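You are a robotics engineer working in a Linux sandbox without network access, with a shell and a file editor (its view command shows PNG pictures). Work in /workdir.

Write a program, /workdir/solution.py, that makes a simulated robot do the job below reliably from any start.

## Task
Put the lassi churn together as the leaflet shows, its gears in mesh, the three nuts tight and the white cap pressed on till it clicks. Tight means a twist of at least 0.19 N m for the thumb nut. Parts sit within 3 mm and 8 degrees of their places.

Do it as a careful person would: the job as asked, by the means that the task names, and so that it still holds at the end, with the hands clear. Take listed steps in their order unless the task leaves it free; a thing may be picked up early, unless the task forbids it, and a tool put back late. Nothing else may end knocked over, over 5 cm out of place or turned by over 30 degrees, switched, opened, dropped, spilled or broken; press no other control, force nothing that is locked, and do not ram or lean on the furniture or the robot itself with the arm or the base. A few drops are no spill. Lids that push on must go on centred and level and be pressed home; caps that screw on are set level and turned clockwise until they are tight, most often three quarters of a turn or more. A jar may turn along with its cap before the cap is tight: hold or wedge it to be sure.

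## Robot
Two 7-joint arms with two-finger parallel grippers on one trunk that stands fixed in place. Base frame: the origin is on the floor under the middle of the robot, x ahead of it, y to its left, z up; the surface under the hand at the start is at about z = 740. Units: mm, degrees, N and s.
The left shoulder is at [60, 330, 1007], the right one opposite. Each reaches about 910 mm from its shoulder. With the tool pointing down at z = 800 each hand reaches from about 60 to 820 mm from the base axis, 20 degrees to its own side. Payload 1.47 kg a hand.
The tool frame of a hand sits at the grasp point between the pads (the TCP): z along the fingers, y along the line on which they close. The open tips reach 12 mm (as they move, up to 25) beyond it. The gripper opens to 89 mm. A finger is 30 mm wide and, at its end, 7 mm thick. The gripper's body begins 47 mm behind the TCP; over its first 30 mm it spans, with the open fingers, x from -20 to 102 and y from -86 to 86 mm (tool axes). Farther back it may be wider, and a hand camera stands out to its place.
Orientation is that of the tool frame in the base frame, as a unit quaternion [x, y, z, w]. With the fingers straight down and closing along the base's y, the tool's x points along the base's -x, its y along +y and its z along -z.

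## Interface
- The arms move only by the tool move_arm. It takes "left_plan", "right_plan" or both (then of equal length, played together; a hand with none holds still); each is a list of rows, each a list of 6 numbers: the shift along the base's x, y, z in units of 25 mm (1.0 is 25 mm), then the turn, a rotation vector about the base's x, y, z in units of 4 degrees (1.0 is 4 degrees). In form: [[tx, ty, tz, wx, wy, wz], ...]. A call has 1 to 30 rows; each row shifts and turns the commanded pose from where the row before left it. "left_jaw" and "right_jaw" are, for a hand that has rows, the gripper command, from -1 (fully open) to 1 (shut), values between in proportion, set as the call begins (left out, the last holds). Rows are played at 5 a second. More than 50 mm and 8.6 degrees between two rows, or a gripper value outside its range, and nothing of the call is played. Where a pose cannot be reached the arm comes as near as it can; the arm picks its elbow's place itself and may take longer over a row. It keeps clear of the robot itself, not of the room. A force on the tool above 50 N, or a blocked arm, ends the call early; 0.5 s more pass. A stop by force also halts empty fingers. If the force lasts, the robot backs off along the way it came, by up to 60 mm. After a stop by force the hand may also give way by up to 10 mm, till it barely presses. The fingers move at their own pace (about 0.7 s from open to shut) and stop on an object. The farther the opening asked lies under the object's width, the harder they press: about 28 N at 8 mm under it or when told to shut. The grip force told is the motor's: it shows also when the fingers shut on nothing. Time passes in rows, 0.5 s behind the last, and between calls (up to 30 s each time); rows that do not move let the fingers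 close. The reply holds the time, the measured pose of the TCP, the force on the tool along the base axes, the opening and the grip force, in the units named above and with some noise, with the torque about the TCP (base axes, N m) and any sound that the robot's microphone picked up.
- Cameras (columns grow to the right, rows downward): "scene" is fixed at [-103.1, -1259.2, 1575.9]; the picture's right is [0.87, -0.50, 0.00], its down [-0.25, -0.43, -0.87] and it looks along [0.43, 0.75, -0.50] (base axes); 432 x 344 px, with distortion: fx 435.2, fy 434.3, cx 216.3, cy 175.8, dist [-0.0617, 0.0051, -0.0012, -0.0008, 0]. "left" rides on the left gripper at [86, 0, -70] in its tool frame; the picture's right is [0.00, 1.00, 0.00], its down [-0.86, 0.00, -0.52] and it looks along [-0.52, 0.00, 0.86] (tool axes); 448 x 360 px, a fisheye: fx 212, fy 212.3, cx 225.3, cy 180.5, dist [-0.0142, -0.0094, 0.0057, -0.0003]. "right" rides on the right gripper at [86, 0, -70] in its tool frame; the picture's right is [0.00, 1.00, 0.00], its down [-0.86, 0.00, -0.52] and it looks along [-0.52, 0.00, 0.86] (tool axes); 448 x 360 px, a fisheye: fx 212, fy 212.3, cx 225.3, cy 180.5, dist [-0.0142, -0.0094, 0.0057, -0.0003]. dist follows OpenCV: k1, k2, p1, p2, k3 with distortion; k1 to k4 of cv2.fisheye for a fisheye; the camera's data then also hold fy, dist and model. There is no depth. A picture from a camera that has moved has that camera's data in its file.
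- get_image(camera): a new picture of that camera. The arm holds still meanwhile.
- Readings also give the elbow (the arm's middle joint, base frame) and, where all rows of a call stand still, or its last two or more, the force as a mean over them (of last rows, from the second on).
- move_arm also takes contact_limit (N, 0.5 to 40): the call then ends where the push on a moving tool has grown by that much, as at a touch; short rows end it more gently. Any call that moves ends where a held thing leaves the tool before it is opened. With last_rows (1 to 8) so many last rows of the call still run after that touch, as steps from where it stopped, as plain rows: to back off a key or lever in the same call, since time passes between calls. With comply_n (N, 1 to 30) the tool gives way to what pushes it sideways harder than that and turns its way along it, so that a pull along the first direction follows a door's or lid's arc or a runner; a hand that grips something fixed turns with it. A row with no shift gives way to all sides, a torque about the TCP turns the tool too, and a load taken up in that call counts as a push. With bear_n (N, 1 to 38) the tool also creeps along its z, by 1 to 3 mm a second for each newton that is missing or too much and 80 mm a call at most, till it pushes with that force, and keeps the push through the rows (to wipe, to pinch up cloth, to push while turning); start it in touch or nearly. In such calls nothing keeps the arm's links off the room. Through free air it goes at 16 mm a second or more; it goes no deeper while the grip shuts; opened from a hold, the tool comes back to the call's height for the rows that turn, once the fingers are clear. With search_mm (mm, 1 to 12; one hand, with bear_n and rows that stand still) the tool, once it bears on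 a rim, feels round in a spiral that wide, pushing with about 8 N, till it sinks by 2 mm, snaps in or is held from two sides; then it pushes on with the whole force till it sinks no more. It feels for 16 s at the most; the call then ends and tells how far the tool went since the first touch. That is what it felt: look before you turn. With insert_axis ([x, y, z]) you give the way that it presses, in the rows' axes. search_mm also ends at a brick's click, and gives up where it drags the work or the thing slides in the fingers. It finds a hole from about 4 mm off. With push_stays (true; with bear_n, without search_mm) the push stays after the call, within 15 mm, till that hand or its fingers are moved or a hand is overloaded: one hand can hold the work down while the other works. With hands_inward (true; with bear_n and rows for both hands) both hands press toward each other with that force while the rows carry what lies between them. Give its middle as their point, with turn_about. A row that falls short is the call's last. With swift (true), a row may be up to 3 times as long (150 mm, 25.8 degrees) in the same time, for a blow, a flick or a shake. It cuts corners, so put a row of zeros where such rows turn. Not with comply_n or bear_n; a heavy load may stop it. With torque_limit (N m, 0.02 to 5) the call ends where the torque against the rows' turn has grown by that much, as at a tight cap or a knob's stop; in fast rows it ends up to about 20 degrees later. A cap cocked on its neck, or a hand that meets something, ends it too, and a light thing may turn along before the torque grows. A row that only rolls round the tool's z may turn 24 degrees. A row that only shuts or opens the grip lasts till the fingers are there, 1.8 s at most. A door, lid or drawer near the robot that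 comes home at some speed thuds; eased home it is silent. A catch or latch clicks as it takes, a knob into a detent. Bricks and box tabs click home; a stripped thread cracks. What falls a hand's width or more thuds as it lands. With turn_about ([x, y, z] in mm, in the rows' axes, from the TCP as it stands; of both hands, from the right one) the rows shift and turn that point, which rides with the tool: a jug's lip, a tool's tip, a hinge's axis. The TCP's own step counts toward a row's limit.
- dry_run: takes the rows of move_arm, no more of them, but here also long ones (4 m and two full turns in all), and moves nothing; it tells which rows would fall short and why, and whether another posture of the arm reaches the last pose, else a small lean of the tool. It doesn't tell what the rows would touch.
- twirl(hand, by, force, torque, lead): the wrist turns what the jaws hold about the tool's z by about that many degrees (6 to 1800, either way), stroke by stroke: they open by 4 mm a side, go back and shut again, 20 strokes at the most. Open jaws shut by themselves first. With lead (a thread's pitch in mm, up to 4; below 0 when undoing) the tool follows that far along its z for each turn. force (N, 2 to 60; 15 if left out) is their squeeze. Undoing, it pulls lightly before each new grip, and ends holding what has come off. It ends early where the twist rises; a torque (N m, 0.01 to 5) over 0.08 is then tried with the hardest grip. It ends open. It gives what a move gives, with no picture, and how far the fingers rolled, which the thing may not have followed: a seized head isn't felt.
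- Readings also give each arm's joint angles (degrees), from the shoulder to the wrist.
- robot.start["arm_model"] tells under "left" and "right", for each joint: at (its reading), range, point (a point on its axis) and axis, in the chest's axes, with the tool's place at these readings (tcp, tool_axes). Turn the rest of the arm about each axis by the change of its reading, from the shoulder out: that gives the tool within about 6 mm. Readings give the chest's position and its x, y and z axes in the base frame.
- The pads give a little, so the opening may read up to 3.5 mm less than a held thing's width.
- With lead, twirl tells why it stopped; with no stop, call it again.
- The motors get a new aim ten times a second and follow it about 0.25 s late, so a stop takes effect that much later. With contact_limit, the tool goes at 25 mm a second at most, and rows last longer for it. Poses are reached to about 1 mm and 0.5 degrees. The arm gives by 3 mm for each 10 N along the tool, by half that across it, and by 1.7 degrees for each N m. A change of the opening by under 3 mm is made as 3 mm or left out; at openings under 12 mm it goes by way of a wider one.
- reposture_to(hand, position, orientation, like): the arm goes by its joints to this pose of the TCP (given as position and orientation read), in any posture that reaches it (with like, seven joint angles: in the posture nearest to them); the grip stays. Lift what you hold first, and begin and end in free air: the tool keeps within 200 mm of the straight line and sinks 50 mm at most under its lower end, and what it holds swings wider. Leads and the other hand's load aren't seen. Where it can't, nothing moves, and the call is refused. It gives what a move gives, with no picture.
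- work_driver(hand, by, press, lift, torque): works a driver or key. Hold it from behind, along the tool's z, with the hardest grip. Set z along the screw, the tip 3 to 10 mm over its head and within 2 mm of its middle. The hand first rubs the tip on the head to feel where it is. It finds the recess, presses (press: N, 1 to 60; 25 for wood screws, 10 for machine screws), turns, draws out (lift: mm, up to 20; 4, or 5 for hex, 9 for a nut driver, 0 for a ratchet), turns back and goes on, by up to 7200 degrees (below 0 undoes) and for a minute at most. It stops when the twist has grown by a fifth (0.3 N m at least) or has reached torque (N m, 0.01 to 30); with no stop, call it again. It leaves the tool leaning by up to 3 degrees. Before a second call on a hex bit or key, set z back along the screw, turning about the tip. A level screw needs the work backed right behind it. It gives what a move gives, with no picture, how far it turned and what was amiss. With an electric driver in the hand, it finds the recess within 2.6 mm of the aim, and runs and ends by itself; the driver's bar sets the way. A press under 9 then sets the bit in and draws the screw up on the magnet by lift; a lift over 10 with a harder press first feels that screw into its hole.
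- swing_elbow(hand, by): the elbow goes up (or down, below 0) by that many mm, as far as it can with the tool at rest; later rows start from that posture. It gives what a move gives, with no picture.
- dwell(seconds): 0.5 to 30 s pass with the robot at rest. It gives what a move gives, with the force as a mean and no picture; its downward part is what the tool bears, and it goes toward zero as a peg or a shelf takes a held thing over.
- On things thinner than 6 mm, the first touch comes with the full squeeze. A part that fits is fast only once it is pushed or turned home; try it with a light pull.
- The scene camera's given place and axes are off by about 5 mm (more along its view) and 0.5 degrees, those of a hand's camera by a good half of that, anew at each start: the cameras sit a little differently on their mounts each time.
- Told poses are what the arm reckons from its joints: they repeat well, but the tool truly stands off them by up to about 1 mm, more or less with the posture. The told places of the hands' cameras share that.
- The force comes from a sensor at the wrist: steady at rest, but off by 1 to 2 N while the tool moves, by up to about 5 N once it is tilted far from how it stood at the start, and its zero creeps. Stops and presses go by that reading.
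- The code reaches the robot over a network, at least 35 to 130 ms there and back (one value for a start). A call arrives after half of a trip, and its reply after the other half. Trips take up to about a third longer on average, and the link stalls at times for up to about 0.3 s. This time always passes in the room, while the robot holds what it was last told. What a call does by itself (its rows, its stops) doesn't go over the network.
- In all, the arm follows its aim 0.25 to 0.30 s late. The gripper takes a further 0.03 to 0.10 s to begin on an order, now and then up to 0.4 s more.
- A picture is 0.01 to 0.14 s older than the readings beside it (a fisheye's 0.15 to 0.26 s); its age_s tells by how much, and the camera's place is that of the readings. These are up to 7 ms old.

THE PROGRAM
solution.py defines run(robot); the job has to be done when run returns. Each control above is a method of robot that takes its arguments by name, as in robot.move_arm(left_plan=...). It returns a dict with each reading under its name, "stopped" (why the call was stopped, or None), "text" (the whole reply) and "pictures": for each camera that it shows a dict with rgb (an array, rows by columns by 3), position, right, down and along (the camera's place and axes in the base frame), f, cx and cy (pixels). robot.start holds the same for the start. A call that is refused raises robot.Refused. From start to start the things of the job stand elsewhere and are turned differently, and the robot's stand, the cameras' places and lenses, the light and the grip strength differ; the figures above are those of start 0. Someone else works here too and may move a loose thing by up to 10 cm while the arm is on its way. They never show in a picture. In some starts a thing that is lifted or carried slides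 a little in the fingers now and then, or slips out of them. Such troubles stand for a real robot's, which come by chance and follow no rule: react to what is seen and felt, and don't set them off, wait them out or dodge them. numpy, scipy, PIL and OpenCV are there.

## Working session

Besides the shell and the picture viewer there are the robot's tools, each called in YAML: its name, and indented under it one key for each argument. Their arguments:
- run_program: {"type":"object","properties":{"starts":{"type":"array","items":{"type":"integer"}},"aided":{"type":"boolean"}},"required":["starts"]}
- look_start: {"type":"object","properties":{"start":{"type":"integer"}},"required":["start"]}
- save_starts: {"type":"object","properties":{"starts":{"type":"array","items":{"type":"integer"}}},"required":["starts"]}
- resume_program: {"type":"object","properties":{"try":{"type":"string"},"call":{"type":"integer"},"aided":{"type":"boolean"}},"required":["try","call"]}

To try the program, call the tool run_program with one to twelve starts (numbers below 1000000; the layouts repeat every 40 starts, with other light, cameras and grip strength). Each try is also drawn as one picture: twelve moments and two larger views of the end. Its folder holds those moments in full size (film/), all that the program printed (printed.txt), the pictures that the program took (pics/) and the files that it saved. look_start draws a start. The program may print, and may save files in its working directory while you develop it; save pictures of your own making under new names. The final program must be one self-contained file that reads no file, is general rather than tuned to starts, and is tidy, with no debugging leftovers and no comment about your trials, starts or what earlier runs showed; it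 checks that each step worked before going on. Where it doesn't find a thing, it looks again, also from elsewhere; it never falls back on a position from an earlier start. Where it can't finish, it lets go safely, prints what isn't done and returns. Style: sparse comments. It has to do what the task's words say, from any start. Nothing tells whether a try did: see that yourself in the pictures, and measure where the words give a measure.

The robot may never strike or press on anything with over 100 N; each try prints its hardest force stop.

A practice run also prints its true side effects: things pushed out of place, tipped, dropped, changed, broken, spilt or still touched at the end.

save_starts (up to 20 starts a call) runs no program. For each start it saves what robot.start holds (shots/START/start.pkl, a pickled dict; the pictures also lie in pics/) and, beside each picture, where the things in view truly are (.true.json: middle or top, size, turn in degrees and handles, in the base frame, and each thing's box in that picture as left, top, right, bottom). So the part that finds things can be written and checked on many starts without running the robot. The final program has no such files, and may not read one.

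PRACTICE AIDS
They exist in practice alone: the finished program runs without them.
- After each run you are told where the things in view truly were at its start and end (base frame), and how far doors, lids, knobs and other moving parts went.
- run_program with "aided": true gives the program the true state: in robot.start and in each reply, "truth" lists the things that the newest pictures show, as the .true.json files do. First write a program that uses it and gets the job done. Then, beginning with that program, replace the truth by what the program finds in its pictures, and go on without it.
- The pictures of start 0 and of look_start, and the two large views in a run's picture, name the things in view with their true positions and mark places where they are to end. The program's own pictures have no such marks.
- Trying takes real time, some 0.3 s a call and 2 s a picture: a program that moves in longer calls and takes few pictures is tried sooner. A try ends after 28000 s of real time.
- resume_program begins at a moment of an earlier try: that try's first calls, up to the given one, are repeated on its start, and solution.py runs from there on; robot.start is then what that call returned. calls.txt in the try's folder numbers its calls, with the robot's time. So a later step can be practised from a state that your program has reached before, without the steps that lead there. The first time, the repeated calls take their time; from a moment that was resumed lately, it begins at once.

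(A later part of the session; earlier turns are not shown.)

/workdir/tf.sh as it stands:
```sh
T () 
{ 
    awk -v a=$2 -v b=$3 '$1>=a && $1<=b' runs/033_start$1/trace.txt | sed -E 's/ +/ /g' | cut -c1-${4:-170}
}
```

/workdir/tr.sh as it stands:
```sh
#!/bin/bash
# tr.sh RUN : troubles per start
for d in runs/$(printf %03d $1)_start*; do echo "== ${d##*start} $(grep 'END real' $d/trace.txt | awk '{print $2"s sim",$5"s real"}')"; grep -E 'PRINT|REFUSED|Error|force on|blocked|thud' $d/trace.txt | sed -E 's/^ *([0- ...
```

```bash
cd /workdir && cat src/j_job.py
```

```text
# ---------------------------------------------------------------- looking, carrying and handling

MOST_SURVEYS = 6


def lookouts(arm, turn_number):
    """Tool poses for views of the arm's half of the table."""
    outside, aside = np.sign(arm.shoulder[1]), polar(135 * turn_number, 60 * bool(turn_number))
    places = (450, 470), (650, 470), (650, 250), (450, 250), (450, 30), (630, 30)
    return [shift(*aside + [x, y * outside + 50, 960]) @ pointing((45 * (turn_number % 3) - 90) * outside) for x, y in places]


class Worker:
    """Finds, takes and puts down parts, with one arm at a time."""

    def __init__(self, robot):
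        self.robot = robot
        self.arms = self.left, self.right = Arm(robot, 'left'), Arm(robot, 'right')
        self.bench = None
        self.focus = None  # where the next part is looked for first
        self.surveys = 0

    @contextlib.contextmanager
    def attempt(self, topic):
        """Reports a step that does not work out, and goes on after it."""
        try:
            yield
        except (Mishap, self.robot.Refused) as trouble:
            print(f'{topic}: {trouble}')

    def begin(self):
        for arm in sorted(self.arms, key=lambda arm: abs(arm.pose[1, 3])):
            arm.swing(arm.rest)
        views = []
        for arm in self.arms:
            for goal in lookouts(arm, 0):
                arm.move(goal, pace=45, opening=89)
                views.append(arm.look())
            arm.move(arm.rest, pace=45)
            own = [view for view in views if view.camera is arm.camera]
            calibrate(own)
            learn_colours(own)
        self.bench = Bench(views)

    def survey(self):
        """Looks the table over again, from other places each time."""
        self.surveys += 1
        views, room = [], Room(self.bench)
        for arm in [arm for arm in self.arms if not arm.held]:
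            for base in lookouts(arm, self.surveys):
                tools = [shift(z=rise) @ base for rise in (-50, -25, 0, 25)]
                tools = [tool for tool in tools if room.hand_gap(tool, 89, 16) > 50 and arm.reaches(tool)]
                if tools:
                    self.travel(arm, tools[0], None if arm.opening > 87 else 89)
                    views.append(arm.look())
        if self.surveys % 2:
            self.bench.dismissed.clear()
        self.bench.take_stock(views)
        if self.bench.wanted('shaft'):
            self.bench.seek_shaft(views)

    def park(self, *arms):
        for arm in arms:
            if np.linalg.norm(between(arm.aim, arm.rest)) > 10:
                self.carry(arm, arm.rest)

    def travel(self, arm, goal, opening=None):
        self.park(*[other for other in self.arms if other is not arm])
        self.carry(arm, goal, opening)

    def carry(self, arm, goal, opening=None):
        far = apart(arm.aim[:3, 3], goal[:3, 3]) > 170
        route = plan_route(Room(self.bench), arm, goal, {arm.opening, opening or arm.opening}, 900 if far else TABLE)
        stopped = arm.move(*route, pace=42)
        if not stopped and (far or abs(arm.joints - arm.posture(route[-1], roll_room=1)).max() > 20):
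            stopped = arm.swing(route[-1])
        if not stopped and opening is not None:
            arm.set_fingers(opening)
        if not stopped and np.linalg.norm(between(arm.aim, goal)) > 0.1:
            stopped = arm.move(goal, pace=20)
        self.check_hold(arm)
        if stopped or np.linalg.norm(between(arm.pose, goal)) > 6:
            arm.bar(goal)
            arm.back_off()
            raise HeldUp(f'the {arm.side} arm was held up on its way')

    def check_hold(self, arm):
        if arm.held and arm.opening < max(arm.grip.width - 6, arm.grip.width / 2):
            part, arm.held = Part(arm.held.kind, arm.pose @ arm.held.pose), None
            arm.set_fingers(arm.grip.width)
            self.miss(part)
            raise Slip(f'the {part.kind} slipped out of the fingers')

    def miss(self, part):
        """Notes where to look first for a part that has got away."""
        self.focus = np.r_[part.middle[:2], self.bench.ground(part.middle)]
        self.bench.dismissed.clear()
        self.bench.suspect(part.kind, self.focus)

    def look_at(self, arm, bases, points, others=()):
        """Two views of some points from different sides, taken near one of the tool poses `bases`."""
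        for _ in range(3):
            with contextlib.suppress(HeldUp):
                views = []
                for tool in self.viewpoints(arm, bases, points, others):
                    self.travel(arm, tool, None if arm.held or arm.opening > 87 else 89)
                    views.append(arm.look())
                return views
        raise Mishap(f'the {arm.side} arm keeps being held up')

    def viewpoints(self, arm, bases, points, others):
        room, opening = Room(self.bench), arm.opening if arm.held else 89
        steps = np.array(list(itertools.product((-120, -60, -30, 0, 30, 60), (-120, -75, -45, 0, 45, 75, 120), (0, 30, 65, 110))))
        tools = np.array([shift(*step) @ base for base in bases for step in apply(turn(z=heading_of(base)), steps)])
        costs = np.add.outer([0.001 * np.linalg.norm(between(arm.aim, base)[3:]) + 1 + base[2, 2] for base in bases],
                             np.linalg.norm(steps * [0.003, 0.002, 0.004], axis=1)).ravel()
        usable = arm.may_reach(tools)
        usable[usable] = room.hand_gap(tools[usable], opening, 16, arm.held) > 14.5
        trials = []
        for k in itertools.islice((k for k in np.argsort(costs) if usable[k] and arm.reaches(tools[k])), 150):
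            sight = arm.sight.moved(tools[k], opening, arm.held)
            line = sight.pose[:3, 3] - points.mean(axis=0)
            trials.append((tools[k], 1.5 * sight.shows(points, others, 3).mean() - costs[k] - 0.001 * np.linalg.norm(line), unit(line)))
        if not trials:
            raise Mishap(f'the {arm.side} arm has no view of {points.mean(axis=0).round()}')
        first, _, line = best_of(trials)
        second, _ = best_of((tool, merit + min(np.linalg.norm(other - line), 0.55) + tool[:3, 0] @ first[:3, 0])
                            for tool, merit, other in trials)
        return sorted((first, second), key=lambda tool: apart(tool[:3, 3], arm.aim[:3, 3]))

    def nearest_arms(self, point):
        """The empty hands, the handiest first."""
        return sorted((arm for arm in self.arms if not arm.held), key=lambda arm: max(apart(arm.shoulder, point), 560)
                      + 0.1 * apart(arm.shoulder, point) - 40 * (apart(arm.aim[:3, 3], point) < 150))

    def inspect(self, part):
        """Looks closely at a loose part and brings the bench up to date; looks again if it lay well aside."""
        bench = self.bench
        for _ in range(2):
            middle = part.middle
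            girth = max(part.shape.girth, 55 * (not part.sure and apart(middle, bench.pot.middle) < 1))
            height = max(middle[2] + 55, 830) + 30 * bench.in_pot(middle) + 50 * (part.kind in PLATES and not part.sure)
            bases = [shift(*middle[:2], height) @ pointing(heading, pitch) @ shift(-15)
                     for heading in range(0, 360, 45) for pitch in (0, -25)]
            around = np.r_[middle + polar(ANY_WAY, girth + 12), apply(part.pose, part.shape.bulk[:24])]
            bench.measure(part, self.look_at(self.nearest_arms(middle)[0], bases, around, bench.built[:5]))
            if part not in bench.loose or apart(part.middle, middle) < 25:
                return

    def locate(self, kind):
        bench = self.bench
        while self.surveys < MOST_SURVEYS:
            hideouts = [np.r_[bench.pot.middle[:2], bench.ground(bench.pot.middle)]] * (kind in FAINT and self.surveys > 1)
            for _ in range(7):
                if hideouts and not bench.candidates(kind, self.focus):
                    bench.suspect(kind, hideouts.pop())
                for part in bench.candidates(kind, self.focus)[:1]:
                    try:
                        self.inspect(part)
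                    except Mishap:
                        bench.dismiss(part)
                        raise
                    if part in bench.loose and part.kind == kind:
                        return part
            self.survey()
        raise Mishap(f'the {kind} is not to be seen')

    def take(self, arm, part, grip):
        def failure(reason):
            if np.linalg.norm(between(arm.failed_at, tool)) < 10:
                arm.bar(tool)
            arm.failed_at = tool
            return Mishap(reason)

        tool, screens, bulk = part.pose @ grip.approach, self.bench.screens(part), apply(part.pose, part.shape.bulk)
        back = way_in(tool)
        self.travel(arm, shift(*26 * back) @ tool, grip.opening)
        view = arm.look()
        shown = view.shows(bulk, screens).sum() / max(view.shows(bulk).sum(), 1)
        if shown > 0.6:
            pose, score = refit(part, [view], (3, 3, 0.1, 0.1, 0.1, 2), screens)
            if score < 0.2 or part.kind in PATCH and overlap(part.kind, pose, view) < shown * (0.1 if part.kind in WHITE else 0.4):
                raise failure(f'the {part.kind} is no longer where it was')
            tool = pose @ grip.approach
        arm.move(shift(*20 * back) @ tool)
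        if self.lower(arm, tool, pace=4) > 2.5:
            arm.move(shift(*26 * back) @ tool)
            raise failure(f'the fingers do not get round the {part.kind}')
        arm.set_fingers(0)
        if not -4.5 < arm.opening - grip.width < 3:
            if arm.opening < 2:
                self.bench.dismiss(part)
            arm.set_fingers(grip.opening)
            arm.move(shift(*26 * back) @ tool)
            raise failure(f'the fingers missed the {part.kind}')
        hold = inverse(arm.pose) @ tool
        arm.held, arm.grip = Part(part.kind, shift(hold[0, 3], 0, hold[2, 3]) @ inverse(grip.hold)), grip

    def pick_up(self, arm, part, grip):
        self.take(arm, part, grip)
        self.bench.remove(part)
        arm.origin = arm.pose @ arm.held.pose
        view = arm.look().moved(np.eye(4), arm.opening)
        pose, arm.clarity = refit(arm.held, [view], (1.5, 1.5, 0.1, 0.1, 0.1, 2 if part.kind in PERIOD else 0.1), spread=1)
        if arm.clarity > 0.2 and apart(pose @ grip.hold[:, 3], arm.held.pose @ grip.hold[:, 3]) < 2.5:
            arm.held.pose = pose
        arm.rise(28, pace=7)
        self.check_hold(arm)

    def lower(self, arm, tool, pace=2.0, force=3):
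        """Goes toward a pose till the hand touches something; tells how far above it the hand stays."""
        for _ in range(3):
            before = arm.pose[2, 3]
            if not arm.move(tool, pace=pace, contact_limit=force) or min(before - arm.pose[2, 3], arm.pose[2, 3] - tool[2, 3] - 1) < 1.5:
                break
        self.check_hold(arm)
        return arm.pose[2, 3] - tool[2, 3]

    def let_go(self, arm, spare=9):
        part = Part(arm.held.kind, arm.pose @ arm.held.pose)
        arm.held = None
        arm.set_fingers(arm.grip.width + spare)
        arm.move(shift(*24 * way_in(arm.aim)) @ arm.aim, pace=8)
        return part

    def set_down(self, arm, goal):
        tool = goal @ arm.grip.hold
        self.travel(arm, shift(z=24) @ tool)
        self.lower(arm, tool, pace=3)
        self.bench.loose.append(self.let_go(arm, 20))
        self.focus = goal[:3, 3]

    def move_aside(self, part, taker=None, shun=None, suits=lambda goal: True):
        """Stands a part on a roomy spot where the arm `taker` can take it well; tells whether a way to do so was found."""
        room = Room(self.bench, [part])
        poses = [part.pose]
        if part.kind in REVERSIBLE and tilt_of(part.pose) > 60:
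            poses.append(reversed_pose(part.kind, part.pose))
        for arm in self.nearest_arms(part.middle):
            spots = self.bench.free_spots(part, [arm.shoulder, (taker or arm).shoulder], shun)
            for pose in poses:
                part.pose = pose
                for grip in itertools.islice(grips(part, room, arm, False), 60):
                    goal = plan_setting_down(part, room, arm, grip, spots, suits)
                    if goal is not None:
                        self.pick_up(arm, part, grip)
                        self.set_down(arm, goal)
                        return True
        return False

    def unload(self, *arms):
        """Puts down whatever the hands hold, on a free spot or else where it came from."""
        for arm in arms or self.arms:
            if arm.held:
                part = Part(arm.held.kind, arm.pose @ arm.held.pose)
                spots = self.bench.free_spots(part, [arm.shoulder]) * (part.kind != 'shaft')
                goal = plan_setting_down(part, Room(self.bench), arm, arm.grip, spots)
                self.set_down(arm, arm.origin if goal is None else goal)


# ---------------------------------------------------------------- the assembly

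STEPS = ['shaft', 'star', 'sleeve', 'star', 'deck', 'small gear', 'middle gear', 'large gear',
         'spacer', 'spacer', 'spacer', 'cover', 'nut', 'nut', 'nut', 'crank', 'cap']
# How far above its seat a part meets the peg or hole that it goes on.
ENTRY = {'shaft': 20, 'deck': 18, 'small gear': 14, 'middle gear': 13, 'large gear': 13, 'spacer': 32, 'cover': 35,
         'nut': 12, 'crank': 19, 'cap': 7}
FAVOURED = {'shaft': 4, 'crank': 1}  # so many of the first seats are as the leaflet draws them
ON_SHAFT = 'star', 'sleeve', 'deck'
SHAFT_LENGTH, THREAD, PITCH = 98.0, 7.5, 1.25
TIGHT = 0.19
REACH = 688.0


def meshing(gear, kind, place):
    """The pose at a place in which a gear of this kind meshes with another."""
    way = bearing(place - gear.pose[:3, 3])
    return shift(*place) @ turn(z=way + 180 + (180 + (way - yaw_of(gear.pose)) * TEETH[gear.kind]) / TEETH[kind])


class Assembler(Worker):
    accepted_strain = REACH + 12

    def work(self):
        self.begin()
        pot = self.bench.pot
        pot.pose = min((pot.pose, pot.pose @ turn(z=180)),
                       key=lambda pose: max(self.strain(pose), REACH - 15) + 0.05 * abs(wrap(yaw_of(pose) + 90)))
        for _ in range(len(STEPS) + 8):
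            if not self.to_do():
                return
            self.see_through(self.to_do()[0])
        raise Mishap('the work keeps coming apart')

    def to_do(self):
        return STEPS[len(self.bench.built) - 1:] if self.bench else STEPS

    def see_through(self, kind):
        bench, to_do = self.bench, self.to_do()
        self.focus, self.surveys = bench.boards[0].middle, 0
        bench.dismissed, self.left.barred, self.right.barred = [], [], []
        for _ in range(16):
            with self.attempt(kind):
                self.unload()
                if self.strain(bench.pot.pose) > self.accepted_strain:
                    self.slide_pot()
                self.install(kind)
            if self.to_do() != to_do:
                return
            if self.surveys >= MOST_SURVEYS:
                break
        raise Mishap(f'the {kind} could not be fitted')
< truncated lines 314-404 >
...'middle gear' or abs(wrap(yaw_of(seat) - yaw_of(deck), 90)) <= 10]
        if kind in ('spacer', 'nut'):
            return [deck @ shift(*STUDS[count] + 20 * (kind == 'nut') * UP) @ turn(z=yaw) for yaw in ANY_WAY]
        if kind == 'cover':
            return [deck @ shift(*LARGE_PIN + 16 * UP)]
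        gear = shift(*apply(deck, LARGE_PIN)) @ turn(z=yaw_of(bench.fitted('large gear')[0].pose))
        if kind == 'crank':
            seats = [gear @ shift(z=32) @ turn(z=yaw) for yaw in QUARTERS]
            return sorted(seats, key=lambda seat: abs(wrap(yaw_of(seat) - yaw_of(deck) + 90)))
        return [gear @ shift(z=44.5) @ turn(z=yaw) for yaw in ANY_WAY]

    def entry(self, kind):
        return ENTRY.get(kind) or self.bench.fitted('shaft')[0].pose[2, 3] + SHAFT_LENGTH - self.seats(kind)[0][2, 3]

    def install(self, kind):
        """Fits the next part of this kind, or first makes it easier to take."""
        def ways(part):
            for choice in [seats[:FAVOURED[kind]], seats] if kind in FAVOURED else [seats]:
                for arm in self.nearest_arms(part.middle):
                    plan = plan_fitting(part, room, arm, choice, self.entry(kind), 4 if kind in REVERSIBLE else -5 if kind == 'shaft' else 0)
                    if plan:
                        yield arm, *plan

        part = self.locate(kind)
        seats, room = self.seats(kind), Room(self.bench, [part])
        for arm, grip, seat in ways(part):
            self.pick_up(arm, part, grip)
            return self.fit_held(arm, seat)
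        fitter = min(self.arms, key=lambda arm: apart(arm.shoulder, part.middle) + 1e3 * (apart(arm.shoulder, seats[0][:3, 3]) > REACH + 10))
        if not self.move_aside(part, fitter, suits=lambda goal: kind != 'shaft' or any(ways(Part(kind, self.bench.grounded(goal))))):
            self.make_room(part, fitter)

    def make_room(self, part, fitter):
        """Clears away what keeps the hands from a part."""
        bench = self.bench
        if bench.in_pot(part.middle) and bench.fitted('shaft'):
            if any(grips(part, Room(bench, [part, *bench.built[1:]]), self.right, False)):
                return self.fish_out(part)
        elif 80 < apart(part.middle, bench.pot.middle) < 160 and any(grips(part, Room(bench, [part, *bench.built]), fitter, False)):
            self.slide_pot([part.middle])
            self.inspect(part)
            if part not in bench.loose or self.move_aside(part, fitter):
                return
        for other in sorted(bench.loose, key=lambda other: apart(other.middle, part.middle) - other.shape.girth):
            if other is not part and other in bench.loose and apart(other.middle, part.middle) < 100 + other.shape.girth:
                self.inspect(other)
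                if other not in bench.loose or self.move_aside(other, shun=lambda p: np.linalg.norm(p - part.middle[:2], axis=2) < 120):
                    return
        bench.dismiss(part)
        raise Mishap(f'there is no way to take the {part.kind}')

    def fish_out(self, part):
        """One hand lifts out the shaft, with what is on it, while the other takes a part from the bottom of the pot."""
        bench, arm = self.bench, self.left
        shaft, *riders = bench.built[1:]
        self.watch_churn(arm)
        plan = plan_fitting(shaft, Room(bench, [shaft]), arm, [level(shaft.pose)], ENTRY['shaft'], 0)
        if not plan:
            raise Mishap('the shaft cannot be lifted out')
        self.pick_up(arm, shaft, plan[0])
        self.park(arm)
        for _ in range(4):
            with self.attempt(part.kind):
                if part in bench.loose:
                    self.inspect(part)
                if part in bench.loose:
                    self.move_aside(part)
        self.unload(self.right)
        if arm.held:
            self.fit_held(arm, plan[1], in_sight=not riders)
            for rider in riders:
                self.confirm(arm, Part(rider.kind, bench.built[1].pose @ inverse(level(shaft.pose)) @ rider.pose))

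    def fit_held(self, arm, seat, in_sight=True):
        kind, arm.clicked = arm.held.kind, False
        try:
            for _ in range(3):
                seat = self.line_up(arm, seat, in_sight)
                if self.insert(arm, seat):
                    break
                arm.rise((shift(z=self.entry(kind) + 8) @ seat @ inverse(arm.held.pose) - arm.aim)[2, 3], pace=5)
                self.check_hold(arm)
            else:
                raise Mishap(f'the {kind} does not go on')
        except Slip:
            # What is lost right over its seat may well have dropped onto it.
            if kind in ('nut', 'cap') or apart(self.focus, Part(kind, seat).middle) > 8:
                raise
            self.bench.loose.pop()
            arm.rise(24, pace=8)
            arm.set_fingers(45)
        else:
            if kind == 'nut':
                self.tighten(arm)
            elif kind == 'cap':
                self.press_home(arm, seat)
            else:
                if kind == 'crank':
                    self.turn_crank(arm)
                seat = shift(*seat[:3, 3]) @ turn(z=yaw_of(self.let_go(arm).pose))
        self.confirm(arm, Part(kind, seat))

    def line_up(self, arm, seat, in_sight):
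        """Measures the churn and the held part with the same camera, and brings the part over its seat."""
        bench, held = self.bench, arm.held
        entry = self.entry(held.kind)
        for lift in 16, 36:
            seat = min(self.seats(held.kind), key=lambda other: abs(wrap(yaw_of(other) - yaw_of(seat))))
            points = apply(seat, np.r_[polar(ANY_WAY[::2], 7) + entry * UP, polar(ANY_WAY[::2], 14) + (entry - 12) * UP])
            points = np.r_[points, apply(bench.pot.pose, polar(ANY_WAY[::3], 85) + RIM * UP)]
            views = self.look_at(arm, [shift(z=entry + lift) @ seat @ inverse(held.pose)], points)
            if bench.measure_churn(views):
                break
        else:
            self.unload()
            self.survey()
            raise Mishap('the churn has been moved')
        if in_sight:
            self.measure_held(arm, views)
        seat = min(self.seats(held.kind), key=lambda other: abs(wrap(yaw_of(other) - yaw_of(seat))))
        self.travel(arm, shift(*self.mouth(held.kind) + (entry + 8) * UP) @ seat @ inverse(held.pose))
        return seat

    def measure_held(self, arm, views):
        """Finds how far the held part has slid down or swung between the pads."""
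        held = arm.held
        in_hand = [view.moved(np.eye(4), view.opening) for view in views[-1:]]
        pivot, down = shift(z=tip_reach(arm.opening) - 5), -arm.aim[2, :3]
        swings = (0, -6, 6) if held.shape.radius > 45 else (0,)
        twist = 3 if held.kind in PERIOD else 0.1
        slack = 0.15 + 3 * abs(down[0]), 0.5, 3, 0.1, 2 if len(swings) > 1 else 0.1, twist
        colour = None if held.kind in (*WHITE, 'deck') else held.colour
        trials = [fit(held.shape, held.pose, in_hand, (0.15, 0.5, 0.02, 0.02, 0.02, twist), colour, reaches=(2, 1, 0.5))]
        for slide, swing in itertools.product((0, 1.5, 3, 4.5, 6, 8), swings):
            start = shift(*slide * down) @ pivot @ turn(y=swing) @ inverse(pivot) @ held.pose
            pose, score = fit(held.shape, start, in_hand, slack, colour, reaches=(2, 1, 0.5))
            if np.linalg.norm(between(held.pose, pose)[[0, 2, 4]] / [1.5, 1.5, 3]) > 1:
                trials.append((pose, score - 0.04))
        pose, score = best_of(trials)
        if score < 0.55 * arm.clarity or abs(between(held.pose, pose)[4]) > 8:
            raise Mishap(f'the {held.kind} has slid in the fingers')
        held.pose = pose

    def mouth(self, kind):
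        """How far the free top of the shaft leans aside, for the parts that go over it."""
        if kind not in ON_SHAFT:
            return np.zeros(3)
        return self.bench.fitted('shaft')[0].pose[:3, 2] * [SHAFT_LENGTH, SHAFT_LENGTH, 0]

    def insert(self, arm, seat):
        """Lowers the held part onto its seat, feeling for the way where it is held up; tells whether it got there."""
        kind = arm.held.kind
        entry, rest = self.entry(kind), {'nut': THREAD, 'cap': 2}.get(kind, 0)

        def lower_to(height, pace=2.0):
            tool = shift(z=seat[2, 3] + height - 1.5 - (arm.aim @ arm.held.pose)[2, 3]) @ arm.aim
            return self.lower(arm, tool, pace, 3 if kind in ON_SHAFT else 6) - 1.5

        def feel(width):
            arm.play(np.zeros((3, 6)), bear_n=4, search_mm=width, insert_axis=[0, 0, -1])

        def try_steps(steps, height, width=0.0):
            start = arm.aim @ arm.held.pose
            for x, y, yaw in steps:
                arm.rise(3)
                arm.move(nudged(start, [x, y, 3, 0, 0, yaw]) @ inverse(arm.held.pose))
                if width and lower_to(height) > 2.7:
                    feel(width)
                if lower_to(height) < 2.7:
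                    return True
            return False

        ring = [(*polar(way, radius)[:2], 0) for radius in (1.7, 3.2) for way in np.arange(0, 350, 102 / radius)]
        if kind in ON_SHAFT:
            turns = [(0, 0, yaw) for yaw in (6, -6, 13, -13)] * (kind == 'star')
            if lower_to(entry - 5.5) > 2 and not try_steps(turns[:2] + ring + turns[2:], entry - 6.5):
                return False
            arm.move(shift(*(seat - arm.aim @ arm.held.pose)[:2, 3]) @ arm.aim, pace=1, contact_limit=3)
            if kind != 'deck':
                return lower_to(0, pace=4) < entry - 18
        left, near = lower_to(rest), 10 if kind == 'shaft' else 2.5
        if left > near and kind != 'shaft':
            self.measure_held(arm, [arm.look()])
            left = lower_to(rest)
        for _ in range(3):
            if left < near:
                return True
            if kind in ('nut', 'cap'):
                return try_steps(ring, rest)
            if kind == 'crank' and 7 < left < 14:
                return try_steps([(0, 0, yaw) for yaw in (0, 6, -6, 0, 13, -13, 24, -24, 36, -36)], rest, 1.8)
            feel(3.5)
            before, left = left, lower_to(rest)
            if kind in TEETH and left > max(before - 2, 2.5):
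                step = 7 if kind == 'small gear' else 60 / TEETH[kind]
                return try_steps([(0, 0, sense * k * step) for k in (1, 2, 3) for sense in (1, -1)], rest)
        return left < near

    def turn_crank(self, arm):
        """Turns the crank, and the gears with it, square to the deck as the leaflet draws it."""
        crank = arm.aim @ arm.held.pose
        angle = wrap(yaw_of(self.bench.fitted('deck')[0].pose) - yaw_of(crank), 90)
        goal = crank @ turn(z=angle) @ inverse(arm.held.pose)
        if abs(angle) > 3 and Room(self.bench).hand_gap(goal, arm.opening + 9) > 0.5 and arm.reaches(goal):
            arm.move(goal, spin=3, torque_limit=0.15)

    def tighten(self, arm):
        """Runs the nut down its stud, stroke by stroke, till it bears the twist that is asked for."""
        width, turned = arm.grip.width, 0.0
        height = arm.aim[2, 3]
        arm.held = None
        try:
            for _ in range(14):
                arm.set_fingers(width + 12)
                arm.roll(arm.roll_room()[0])
                sunk = min(turned / 360 * PITCH, THREAD)
                arm.move(shift(*arm.aim[:2, 3], height - sunk) @ pointing(heading_of(arm.aim)))
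                arm.set_fingers(0)
                if abs(arm.opening - width) > 3:
                    raise Mishap('the nut has come off its stud')
                before = arm.joints[6]
                resisted = arm.roll(arm.roll_room()[1], torque_limit=0.12)
                turned += abs(arm.joints[6] - before)
                if resisted and any(self.prove_tight(arm, width, TIGHT + spare) for spare in (0.03, 0.005)):
                    return
            raise Mishap('the nut does not get tight')
        finally:
            arm.set_fingers(width + 12)
            arm.rise(24, pace=8)

    def prove_tight(self, arm, width, torque):
        arm.set_fingers(width + 12)
        arm.roll(arm.roll_room()[0])
        arm.set_fingers(0)
        if not arm.roll(90, spin=4, torque_limit=torque):
            return False
        # A stop by torque lets the wrist spring back, so the pads slip forward once more.
        arm.roll(120, spin=12)
        return True

    def press_home(self, arm, seat):
        """Presses the cap till it clicks, first as it is held, then with the shut fingers."""
        arm.play(np.zeros((6, 6)), bear_n=18)
        cap = self.let_go(arm)
        for force in 28, 38, 38:
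            if not arm.clicked:
                arm.set_fingers(0)
                arm.aim = arm.pose  # a push leaves the robot's aim deeper than the tool
                top = shift(*cap.pose[:2, 3], seat[2, 3] + cap.shape.high[2] - 1 + tip_reach(0)) @ pointing(heading_of(arm.aim))
                arm.move(shift(z=10) @ top)
                self.lower(arm, top)
                arm.play(np.zeros((10, 6)), bear_n=force)
                arm.rise(32, pace=8, opening=40, rest=3)
        if not arm.clicked:
            raise Mishap('the cap does not click')

    def confirm(self, arm, part):
        """Checks in a picture that the part sits where it should."""
        bench = self.bench
        others = bench.built[:1] if part.kind in ('shaft', 'star', 'sleeve') else bench.built[-4:]
        slack = {'shaft': (1, 1, 0.1, 2, 2, 1), 'crank': (2, 2, 0.1, 5, 5, 3)}.get(part.kind, (2, 2, 0.1, 0.1, 0.1, 3))
        if part.kind == 'crank':
            part.pose = part.pose @ turn(y=9)  # droops till the cap holds it
        views = [arm.look()]
        for _ in range(3):
            pose, score = refit(part, views, slack, others)
            coloured = part.kind not in PATCH or part.kind in WHITE or max(overlap(part.kind, pose, view) for view in views) > 0.35
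            if score > 0.22 and coloured and apart(pose[:3, 3], part.pose[:3, 3]) < 4:
                if part.kind in TEETH or part.kind == 'deck':
                    part.pose = shift(*pose[:2, 3], part.pose[2, 3]) @ turn(z=yaw_of(pose))
                bench.add_to_churn(part)
                return
            views = self.look_at(arm, [shift(z=10) @ arm.aim], apply(part.pose, part.shape.bulk[:40]), bench.built[:1])
            on_pot = inverse(bench.pot.pose) @ part.pose
            bench.measure_churn(views, True)
            part.pose = bench.pot.pose @ on_pot
        self.miss(part)
        raise Mishap(f'the {part.kind} is not on its seat')


def run(robot):
    assembler = Assembler(robot)
    with assembler.attempt('Stopped'):
        assembler.work()
    if assembler.bench:
        with assembler.attempt('Putting down'):
            assembler.unload()
        with assembler.attempt('Drawing back'):
            assembler.park(*assembler.arms)
    print(f'Not fitted: {", ".join(assembler.to_do())}.' if assembler.to_do() else 'The churn is put together.')
```

run_program:
  starts: [194,196,199,184,185,186,178,202,205,213]

```text
start 194: the program ran to its end; ended at 1963 s after 1156 calls; force stops 0; side effects: none; picture: runs/035_start194/film.png
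truly, at the start (base frame, mm): churn pot middle [632.0, 8.0, 788.0], turned -12.0 degrees; whisk shaft middle [710.0, -170.0, 801.0], turned -90.0 degrees; whisk star middle [768.0, -258.0, 754.0], turned -144.0 degrees; whisk star middle [801.0, -376.0, 747.0], turned -14.0 degrees; whisk sleeve middle [519.0, -306.0, 758.0], turned 178.0 degrees; gear deck middle [658.0, 275.0, 772.0], turned -90.0 degrees; small gear middle [612.0, -148.0, 757.0], turned -104.0 degrees; middle gear middle [424.0, -121.0, 752.0], turned -20.0 degrees; large gear middle [659.0, -277.0, 776.0], turned -151.0 degrees; cover spacer middle [444.0, -230.0, 758.0], turned -172.0 degrees; cover spacer middle [595.0, -279.0, 758.0], turned -50.0 degrees; cover spacer middle [479.0, -114.0, 748.0], turned 119.0 degrees; gear cover middle [471.0, 369.0, 766.0], turned -98.0 degrees; churn crank middle [475.0, 185.0, 766.0], turned -159.0 degrees; thumb nut middle [661.0, -148.0, 757.0], turned 70.0 degrees; thumb nut middle [560.0, -176.0, 758.0], turned -93.0 degrees
truly, at the end (base frame, mm): churn pot middle [633.0, 8.0, 788.0], turned -13.0 degrees; whisk shaft middle [633.0, 8.0, 795.0], turned -104.0 degrees; gear deck middle [633.0, 9.0, 841.0], turned 167.0 degrees; small gear middle [633.0, 8.0, 837.0], turned 81.0 degrees; middle gear middle [611.0, -16.0, 837.0], turned 61.0 degrees; large gear middle [583.0, 20.0, 856.0], turned -97.0 degrees; cover spacer middle [564.0, -25.0, 838.0], turned 177.0 degrees; cover spacer middle [660.0, -29.0, 838.0], turned -53.0 degrees; gear cover middle [620.0, 13.0, 854.0], turned 166.0 degrees; churn crank middle [588.0, 54.0, 881.0], turned 82.0 degrees; thumb nut middle [625.0, 64.0, 857.0], turned 67.0 degrees; thumb nut middle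 [659.0, -28.0, 857.0], turned -99.0 degrees; thumb nut middle [564.0, -25.0, 857.0], turned -49.0 degrees; crank cap middle [583.0, 20.0, 883.0], turned -143.0 degrees; deck board middle [586.0, 275.0, 749.0], turned -90.0 degrees
The churn is put together.

start 196: the program ran to its end; ended at 1496 s after 907 calls; force stops 0; side effects: none; picture: runs/035_start196/film.png
truly, at the start (base frame, mm): churn pot middle [662.0, 65.0, 788.0], turned -90.0 degrees; whisk shaft middle [710.0, -120.0, 801.0], turned -90.0 degrees; whisk star middle [780.0, -194.0, 752.0], turned 179.0 degrees; whisk star middle [759.0, -329.0, 756.0], turned -87.0 degrees; whisk sleeve middle [447.0, -348.0, 758.0], turned 144.0 degrees; gear deck middle [663.0, 360.0, 772.0], turned -90.0 degrees; small gear middle [650.0, -84.0, 757.0], turned 163.0 degrees; middle gear middle [597.0, -193.0, 757.0], turned -23.0 degrees; large gear middle [622.0, -268.0, 776.0], turned 1.0 degrees; cover spacer middle [436.0, -262.0, 758.0], turned -95.0 degrees; cover spacer middle [574.0, -92.0, 758.0], turned 70.0 degrees; cover spacer middle [565.0, -344.0, 758.0], turned 35.0 degrees; gear cover middle [472.0, 490.0, 764.0], turned 18.0 degrees; churn crank middle [496.0, 231.0, 766.0], turned -21.0 degrees; thumb nut middle [438.0, -96.0, 757.0], turned -156.0 degrees; thumb nut middle [526.0, -353.0, 757.0], turned 9.0 degrees
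truly, at the end (base frame, mm): churn pot middle [577.0, 47.0, 788.0], turned -90.0 degrees; gear deck middle [577.0, 47.0, 841.0], turned -90.0 degrees; small gear middle [577.0, 47.0, 837.0], turned 178.0 degrees; middle gear middle [606.0, 32.0, 837.0], turned -6.0 degrees; large gear middle [578.0, -3.0, 856.0], turned -3.0 degrees; cover spacer middle [525.0, 28.0, 838.0], turned -94.0 degrees; cover spacer middle [607.0, 82.0, 838.0], turned 24.0 degrees; gear cover middle [575.0, 35.0, 854.0], turned -90.0 degrees; churn crank middle [543.0, -2.0, 881.0], turned 177.0 degrees; thumb nut middle [525.0, 27.0, 857.0], turned -164.0 degrees; thumb nut middle [625.0, -12.0, 857.0], turned -1.0 degrees; thumb nut middle [607.0, 82.0, 857.0], turned -136.0 degrees; crank cap middle [578.0, -3.0, 883.0], turned 96.0 degrees; deck board middle [591.0, 360.0, 749.0], turned -90.0 degrees
The churn is put together.

start 199: the program ran to its end; ended at 1531 s after 898 calls; force stops 0; side effects: none; picture: runs/035_start199/film.png
truly, at the start (base frame, mm): churn pot middle [558.0, 55.0, 788.0], turned 22.0 degrees; whisk shaft middle [710.0, -120.0, 801.0], turned -90.0 degrees; whisk star middle [783.0, -226.0, 752.0], turned 72.0 degrees; whisk star middle [710.0, -305.0, 757.0], turned -90.0 degrees; whisk sleeve middle [459.0, -85.0, 758.0], turned -174.0 degrees; gear deck middle [653.0, 358.0, 772.0], turned -89.0 degrees; small gear middle [504.0, -321.0, 757.0], turned 159.0 degrees; middle gear middle [586.0, -138.0, 757.0], turned -105.0 degrees; large gear middle [584.0, -303.0, 776.0], turned 26.0 degrees; cover spacer middle [513.0, -278.0, 758.0], turned -120.0 degrees; cover spacer middle [565.0, -204.0, 758.0], turned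 -123.0 degrees; cover spacer middle [650.0, -143.0, 758.0], turned 159.0 degrees; gear cover middle [460.0, 425.0, 766.0], turned -10.0 degrees; churn crank middle [424.0, 262.0, 762.0], turned -6.0 degrees; thumb nut middle [510.0, -123.0, 757.0], turned 44.0 degrees; thumb nut middle [425.0, -228.0, 749.0], turned 87.0 degrees
truly, at the end (base frame, mm): churn pot middle [558.0, 56.0, 788.0], turned 21.0 degrees; whisk shaft middle [558.0, 56.0, 795.0], turned -71.0 degrees; gear deck middle [557.0, 56.0, 841.0], turned -159.0 degrees; small gear middle [557.0, 56.0, 837.0], turned 106.0 degrees; middle gear middle [552.0, 23.0, 837.0], turned -166.0 degrees; large gear middle [509.0, 37.0, 856.0], turned 111.0 degrees; cover spacer middle [600.0, 40.0, 838.0], turned -148.0 degrees; cover spacer middle [519.0, -10.0, 838.0], turned 89.0 degrees; gear cover middle [544.0, 53.0, 854.0], turned -159.0 degrees; churn crank middle [497.0, 70.0, 881.0], turned 111.0 degrees; thumb nut middle [600.0, 40.0, 857.0], turned 26.0 degrees; thumb nut middle [520.0, 97.0, 857.0], turned 70.0 degrees; thumb nut middle [519.0, -11.0, 857.0], turned 136.0 degrees; crank cap middle [509.0, 37.0, 883.0], turned -13.0 degrees; deck board middle [581.0, 358.0, 749.0], turned -89.0 degrees
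The churn is put together.

start 184: the program ran to its end; ended at 1956 s after 1280 calls; force stops 0; side effects: none; picture: runs/035_start184/film.png
truly, at the start (base frame, mm): churn pot middle [617.0, -54.0, 788.0], turned -91.0 degrees; whisk shaft middle [660.0, -220.0, 801.0], turned -90.0 degrees; whisk star middle [740.0, -308.0, 747.0], turned -168.0 degrees; whisk star middle [725.0, -414.0, 753.0], turned -92.0 degrees; whisk sleeve middle [390.0, -354.0, 758.0], turned 77.0 degrees; gear deck middle [603.0, 237.0, 772.0], turned -92.0 degrees; small gear middle [546.0, -221.0, 757.0], turned -164.0 degrees; middle gear middle [568.0, -344.0, 757.0], turned 14.0 degrees; large gear middle [604.0, -455.0, 776.0], turned -92.0 degrees; cover spacer middle [533.0, -285.0, 758.0], turned 154.0 degrees; cover spacer middle [376.0, -312.0, 748.0], turned -149.0 degrees; cover spacer middle [598.0, -210.0, 758.0], turned 41.0 degrees; gear cover middle [420.0, 344.0, 767.0], turned 157.0 degrees; churn crank middle [371.0, 81.0, 751.0], turned -13.0 degrees; thumb nut middle [487.0, -186.0, 757.0], turned -121.0 degrees; thumb nut middle [409.0, -426.0, 757.0], turned -106.0 degrees
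truly, at the end (base frame, mm): churn pot middle [602.0, -42.0, 788.0], turned -93.0 degrees; gear deck middle [603.0, -42.0, 841.0], turned -93.0 degrees; small gear middle [602.0, -42.0, 837.0], turned -87.0 degrees; middle gear middle [631.0, -59.0, 837.0], turned -3.0 degrees; large gear middle [601.0, -93.0, 856.0], turned -86.0 degrees; cover spacer middle [634.0, -10.0, 838.0], turned 152.0 degrees; cover spacer middle [550.0, -59.0, 838.0], turned -152.0 degrees; cover spacer middle [647.0, -105.0, 838.0], turned 94.0 degrees; gear cover middle [600.0, -56.0, 854.0], turned -93.0 degrees; churn crank middle [566.0, -96.0, 881.0], turned -176.0 degrees; thumb nut middle [648.0, -104.0, 857.0], turned -134.0 degrees; thumb nut middle [550.0, -59.0, 857.0], turned -120.0 degrees; thumb nut middle [635.0, -10.0, 857.0], turned -98.0 degrees; crank cap middle [601.0, -93.0, 883.0], turned 126.0 degrees; gear board middle [545.0, -320.0, 756.0], turned -90.0 degrees; deck board middle [532.0, 239.0, 749.0], turned -92.0 degrees
The churn is put together.

start 185: the program ran to its end; ended at 1571 s after 946 calls; force stops 0; side effects: none; picture: runs/035_start185/film.png
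truly, at the start (base frame, mm): churn pot middle [709.0, 18.0, 788.0], turned -93.0 degrees; whisk shaft middle [760.0, -170.0, 801.0], turned -90.0 degrees; whisk star middle [760.0, -255.0, 757.0], turned -90.0 degrees; whisk star middle [773.0, -364.0, 757.0], turned 7.0 degrees; whisk sleeve middle [488.0, -372.0, 758.0], turned -167.0 degrees; gear deck middle [702.0, 361.0, 772.0], turned -92.0 degrees; small gear middle [680.0, -170.0, 757.0], turned -90.0 degrees; middle gear middle [540.0, -203.0, 757.0], turned -51.0 degrees; large gear middle [670.0, -321.0, 776.0], turned 126.0 degrees; cover spacer middle [633.0, -218.0, 758.0], turned -167.0 degrees; cover spacer middle [686.0, -408.0, 758.0], turned 158.0 degrees; cover spacer middle [596.0, -349.0, 758.0], turned -172.0 degrees; gear cover middle [505.0, 420.0, 766.0], turned 26.0 degrees; churn crank middle [492.0, 12.0, 756.0], turned -28.0 degrees; thumb nut middle [492.0, -284.0, 757.0], turned -47.0 degrees; thumb nut middle [547.0, -117.0, 751.0], turned 114.0 degrees
truly, at the end (base frame, mm): churn pot middle [612.0, -4.0, 788.0], turned -92.0 degrees; gear deck middle [612.0, -4.0, 841.0], turned -92.0 degrees; small gear middle [612.0, -5.0, 837.0], turned -1.0 degrees; middle gear middle [641.0, -22.0, 837.0], turned -38.0 degrees; large gear middle [610.0, -55.0, 856.0], turned 95.0 degrees; cover spacer middle [644.0, 29.0, 838.0], turned 175.0 degrees; gear cover middle [610.0, -17.0, 854.0], turned -93.0 degrees; churn crank middle [576.0, -58.0, 881.0], turned -176.0 degrees; thumb nut middle [658.0, -66.0, 857.0], turned -65.0 degrees; thumb nut middle [560.0, -22.0, 857.0], turned 95.0 degrees; thumb nut middle [644.0, 29.0, 857.0], turned -134.0 degrees; crank cap middle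 [610.0, -55.0, 883.0], turned 85.0 degrees; deck board middle [630.0, 363.0, 749.0], turned -92.0 degrees
The churn is put together.

start 186: the program ran to its end; ended at 1655 s after 934 calls; force stops 0; side effects: none; picture: runs/035_start186/film.png
truly, at the start (base frame, mm): churn pot middle [693.0, 66.0, 788.0], turned -88.0 degrees; whisk shaft middle [760.0, -120.0, 801.0], turned -90.0 degrees; whisk star middle [796.0, -218.0, 757.0], turned 164.0 degrees; whisk star middle [836.0, -305.0, 747.0], turned -82.0 degrees; whisk sleeve middle [699.0, -243.0, 758.0], turned 123.0 degrees; gear deck middle [722.0, 340.0, 772.0], turned -90.0 degrees; small gear middle [703.0, -141.0, 757.0], turned -104.0 degrees; middle gear middle [475.0, -259.0, 754.0], turned -134.0 degrees; large gear middle [683.0, -337.0, 776.0], turned -64.0 degrees; cover spacer middle [546.0, -188.0, 758.0], turned 161.0 degrees; cover spacer middle [475.0, -316.0, 748.0], turned 0.0 degrees; cover spacer middle [540.0, -249.0, 758.0], turned 138.0 degrees; gear cover middle [533.0, 464.0, 766.0], turned -107.0 degrees; churn crank middle [542.0, 151.0, 756.0], turned -109.0 degrees; thumb nut middle [541.0, -94.0, 757.0], turned 11.0 degrees; thumb nut middle [594.0, -76.0, 757.0], turned -14.0 degrees
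truly, at the end (base frame, mm): churn pot middle [570.0, 60.0, 788.0], turned -87.0 degrees; whisk shaft middle [570.0, 59.0, 795.0], turned -92.0 degrees; gear deck middle [570.0, 60.0, 841.0], turned -87.0 degrees; small gear middle [570.0, 59.0, 837.0], turned 173.0 degrees; middle gear middle [600.0, 45.0, 837.0], turned 38.0 degrees; large gear middle [572.0, 9.0, 856.0], turned -89.0 degrees; cover spacer middle [598.0, 95.0, 838.0], turned 160.0 degrees; gear cover middle [568.0, 47.0, 854.0], turned -88.0 degrees; churn crank middle [538.0, 9.0, 881.0], turned -179.0 degrees; thumb nut middle [519.0, 37.0, 857.0], turned 7.0 degrees; thumb nut middle [621.0, 3.0, 857.0], turned -25.0 degrees; thumb nut middle [598.0, 96.0, 857.0], turned -50.0 degrees; crank cap middle [572.0, 9.0, 883.0], turned -25.0 degrees
The churn is put together.

start 178: the program ran to its end; ended at 1681 s after 977 calls; force stops 0; side effects: none; picture: runs/035_start178/film.png
truly, at the start (base frame, mm): churn pot middle [669.0, 162.0, 788.0], turned -90.0 degrees; whisk shaft middle [760.0, -20.0, 801.0], turned -90.0 degrees; whisk star middle [821.0, -118.0, 753.0], turned -78.0 degrees; whisk star middle [823.0, -211.0, 753.0], turned 47.0 degrees; whisk sleeve middle [533.0, 8.0, 758.0], turned -82.0 degrees; gear deck middle [732.0, 500.0, 772.0], turned 92.0 degrees; small gear middle [645.0, -3.0, 757.0], turned -141.0 degrees; middle gear middle [687.0, -73.0, 757.0], turned 119.0 degrees; large gear middle [676.0, -166.0, 776.0], turned -92.0 degrees; cover spacer middle [503.0, -167.0, 758.0], turned 170.0 degrees; cover spacer middle [551.0, -131.0, 758.0], turned 85.0 degrees; cover spacer middle [496.0, -68.0, 758.0], turned -89.0 degrees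; gear cover middle [537.0, 495.0, 766.0], turned 179.0 degrees; churn crank middle [575.0, 339.0, 767.0], turned -66.0 degrees; thumb nut middle [477.0, -5.0, 751.0], turned -30.0 degrees; thumb nut middle [557.0, -31.0, 757.0], turned -4.0 degrees
truly, at the end (base frame, mm): churn pot middle [564.0, 126.0, 788.0], turned -88.0 degrees; whisk shaft middle [564.0, 125.0, 795.0], turned -115.0 degrees; gear deck middle [564.0, 125.0, 841.0], turned -89.0 degrees; small gear middle [564.0, 125.0, 837.0], turned 150.0 degrees; middle gear middle [593.0, 110.0, 837.0], turned -157.0 degrees; large gear middle [565.0, 75.0, 856.0], turned -81.0 degrees; cover spacer middle [593.0, 160.0, 838.0], turned 84.0 degrees; gear cover middle [562.0, 112.0, 854.0], turned -89.0 degrees; churn crank middle [531.0, 69.0, 881.0], turned -171.0 degrees; thumb nut middle [593.0, 160.0, 857.0], turned -36.0 degrees; thumb nut middle [613.0, 67.0, 857.0], turned 132.0 degrees; crank cap middle [565.0, 74.0, 883.0], turned -43.0 degrees; deck board middle [650.0, 440.0, 749.0], turned -90.0 degrees
The churn is put together.

start 202: the program ran to its end; ended at 1496 s after 885 calls; force stops 0; side effects: none; picture: runs/035_start202/film.png
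truly, at the start (base frame, mm): churn pot middle [557.0, 55.0, 788.0], turned -95.0 degrees; whisk shaft middle [610.0, -120.0, 801.0], turned -90.0 degrees; whisk star middle [692.0, -207.0, 747.0], turned -159.0 degrees; whisk star middle [684.0, -293.0, 747.0], turned 3.0 degrees; whisk sleeve middle [411.0, -153.0, 758.0], turned -50.0 degrees; gear deck middle [558.0, 402.0, 772.0], turned -94.0 degrees; small gear middle [529.0, -244.0, 757.0], turned 138.0 degrees; middle gear middle [367.0, -217.0, 757.0], turned -42.0 degrees; large gear middle [500.0, -336.0, 776.0], turned -3.0 degrees; cover spacer middle [485.0, -130.0, 758.0], turned -123.0 degrees; cover spacer middle [351.0, -283.0, 758.0], turned -32.0 degrees; cover spacer middle [654.0, -379.0, 747.0], turned -177.0 degrees; gear cover middle [401.0, 487.0, 766.0], turned -94.0 degrees; churn crank middle [372.0, 160.0, 756.0], turned -149.0 degrees; thumb nut middle [358.0, -115.0, 757.0], turned -177.0 degrees; thumb nut middle [328.0, -332.0, 751.0], turned -122.0 degrees
truly, at the end (base frame, mm): churn pot middle [558.0, 55.0, 788.0], turned -95.0 degrees; gear deck middle [558.0, 54.0, 841.0], turned -95.0 degrees; small gear middle [558.0, 55.0, 837.0], turned -176.0 degrees; middle gear middle [586.0, 36.0, 837.0], turned -19.0 degrees; large gear middle [553.0, 4.0, 856.0], turned -4.0 degrees; cover spacer middle [591.0, 85.0, 838.0], turned -127.0 degrees; cover spacer middle [505.0, 39.0, 838.0], turned -114.0 degrees; gear cover middle [555.0, 42.0, 854.0], turned -95.0 degrees; churn crank middle [519.0, 6.0, 881.0], turned 176.0 degrees; thumb nut middle [601.0, -10.0, 857.0], turned 179.0 degrees; thumb nut middle [505.0, 39.0, 857.0], turned -180.0 degrees; thumb nut middle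 [591.0, 86.0, 857.0], turned 119.0 degrees; crank cap middle [553.0, 4.0, 883.0], turned -121.0 degrees; deck board middle [486.0, 407.0, 749.0], turned -94.0 degrees; gear board middle [495.0, -220.0, 756.0], turned -90.0 degrees
The churn is put together.

start 205: the program ran to its end; ended at 1742 s after 1004 calls; force stops 0; side effects: none; picture: runs/035_start205/film.png
truly, at the start (base frame, mm): churn pot middle [633.0, 18.0, 788.0], turned -86.0 degrees; whisk shaft middle [710.0, -170.0, 801.0], turned -90.0 degrees; whisk star middle [779.0, -259.0, 752.0], turned 78.0 degrees; whisk star middle [786.0, -363.0, 747.0], turned 116.0 degrees; whisk sleeve middle [642.0, -170.0, 758.0], turned -62.0 degrees; gear deck middle [672.0, 290.0, 772.0], turned -90.0 degrees; small gear middle [510.0, -260.0, 757.0], turned -112.0 degrees; middle gear middle [424.0, -224.0, 754.0], turned 146.0 degrees; large gear middle [701.0, -408.0, 776.0], turned -6.0 degrees; cover spacer middle [506.0, -371.0, 758.0], turned 118.0 degrees; cover spacer middle [557.0, -407.0, 758.0], turned 14.0 degrees; cover spacer middle [645.0, -115.0, 748.0], turned -137.0 degrees; gear cover middle [462.0, 433.0, 760.0], turned -78.0 degrees; churn crank middle [480.0, 194.0, 768.0], turned 24.0 degrees; thumb nut middle [583.0, -214.0, 757.0], turned -1.0 degrees; thumb nut middle [408.0, -324.0, 747.0], turned 168.0 degrees
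truly, at the end (base frame, mm): churn pot middle [595.0, 20.0, 788.0], turned -86.0 degrees; gear deck middle [594.0, 20.0, 841.0], turned -86.0 degrees; small gear middle [595.0, 20.0, 837.0], turned 3.0 degrees; middle gear middle [624.0, 6.0, 837.0], turned 120.0 degrees; large gear middle [598.0, -31.0, 856.0], turned 1.0 degrees; cover spacer middle [622.0, 56.0, 838.0], turned 134.0 degrees; cover spacer middle [646.0, -36.0, 838.0], turned 23.0 degrees; gear cover middle [593.0, 6.0, 854.0], turned -86.0 degrees; churn crank middle [564.0, -31.0, 881.0], turned -179.0 degrees; thumb nut middle [622.0, 56.0, 857.0], turned 24.0 degrees; thumb nut middle [544.0, -4.0, 857.0], turned 103.0 degrees; thumb nut middle [647.0, -36.0, 857.0], turned -6.0 degrees; crank cap middle [598.0, -31.0, 883.0], turned 26.0 degrees; deck board middle [600.0, 290.0, 749.0], turned -90.0 degrees
The churn is put together.

start 213: the program ran to its end; ended at 1444 s after 878 calls; force stops 0; side effects: none; picture: runs/035_start213/film.png
truly, at the start (base frame, mm): churn pot middle [543.0, 60.0, 788.0], turned -89.0 degrees; whisk shaft middle [610.0, -120.0, 801.0], turned -90.0 degrees; whisk star middle [680.0, -253.0, 752.0], turned -161.0 degrees; whisk star middle [609.0, -344.0, 757.0], turned -73.0 degrees; whisk sleeve middle [364.0, -253.0, 758.0], turned 62.0 degrees; gear deck middle [549.0, 402.0, 772.0], turned -101.0 degrees; small gear middle [361.0, -64.0, 753.0], turned 103.0 degrees; middle gear middle [512.0, -207.0, 757.0], turned 3.0 degrees; large gear middle [523.0, -126.0, 776.0], turned 97.0 degrees; cover spacer middle [469.0, -124.0, 758.0], turned -86.0 degrees; cover spacer middle [344.0, -167.0, 758.0], turned -91.0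 degrees; cover spacer middle [325.0, -125.0, 748.0], turned -81.0 degrees; gear cover middle [340.0, 458.0, 763.0], turned -38.0 degrees; churn crank middle [369.0, 142.0, 751.0], turned 10.0 degrees; thumb nut middle [425.0, -291.0, 757.0], turned 100.0 degrees; thumb nut middle [329.0, -354.0, 751.0], turned -72.0 degrees
truly, at the end (base frame, mm): churn pot middle [543.0, 59.0, 788.0], turned -90.0 degrees; gear deck middle [544.0, 59.0, 841.0], turned -90.0 degrees; small gear middle [544.0, 59.0, 837.0], turned -179.0 degrees; middle gear middle [572.0, 43.0, 837.0], turned -75.0 degrees; large gear middle [544.0, 8.0, 856.0], turned 86.0 degrees; cover spacer middle [574.0, 92.0, 838.0], turned -105.0 degrees; gear cover middle [542.0, 45.0, 854.0], turned -90.0 degrees; churn crank middle [578.0, 5.0, 881.0], turned -4.0 degrees; thumb nut middle [574.0, 93.0, 857.0], turned 89.0 degrees; thumb nut middle [492.0, 39.0, 857.0], turned -114.0 degrees; thumb nut middle [592.0, -1.0, 857.0], turned -134.0 degrees; crank cap middle [544.0, 8.0, 883.0], turned 95.0 degrees; deck board middle [481.0, 337.0, 749.0], turned -90.0 degrees; gear board middle [495.0, -220.0, 756.0], turned -90.0 degrees
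The churn is put together.
```

```bash
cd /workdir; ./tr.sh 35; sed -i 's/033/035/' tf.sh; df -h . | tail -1
```

```text
== 178 1681s sim 3744s real
  582 nut: the nut slipped out of the fingers x2
  977 The churn is put together.
== 184 1956s sim 5656s real
  918 cap: the cap slipped out of the fingers
  1215 cap: the cap does not go on
  1280 The churn is put together.
== 185 1571s sim 3941s real
  342 middle gear: the middle gear has slid in the fingers
  946 The churn is put together.
== 186 1654s sim 4683s real
  934 The churn is put together.
== 194 1963s sim 4106s real
  1156 The churn is put together.
== 196 1496s sim 3621s real
  907 The churn is put together.
== 199 1531s sim 4648s real
  168 star: the star is no longer where it was
  898 The churn is put together.
== 202 1496s sim 4579s real
  885 The churn is put together.
== 205 1742s sim 4228s real
  1004 The churn is put together.
== 213 1444s sim 3732s real
  501 nut: the nut slipped out of the fingers
  878 The churn is put together.
/dev/vda        252G  4.0G   78G   5% /
```

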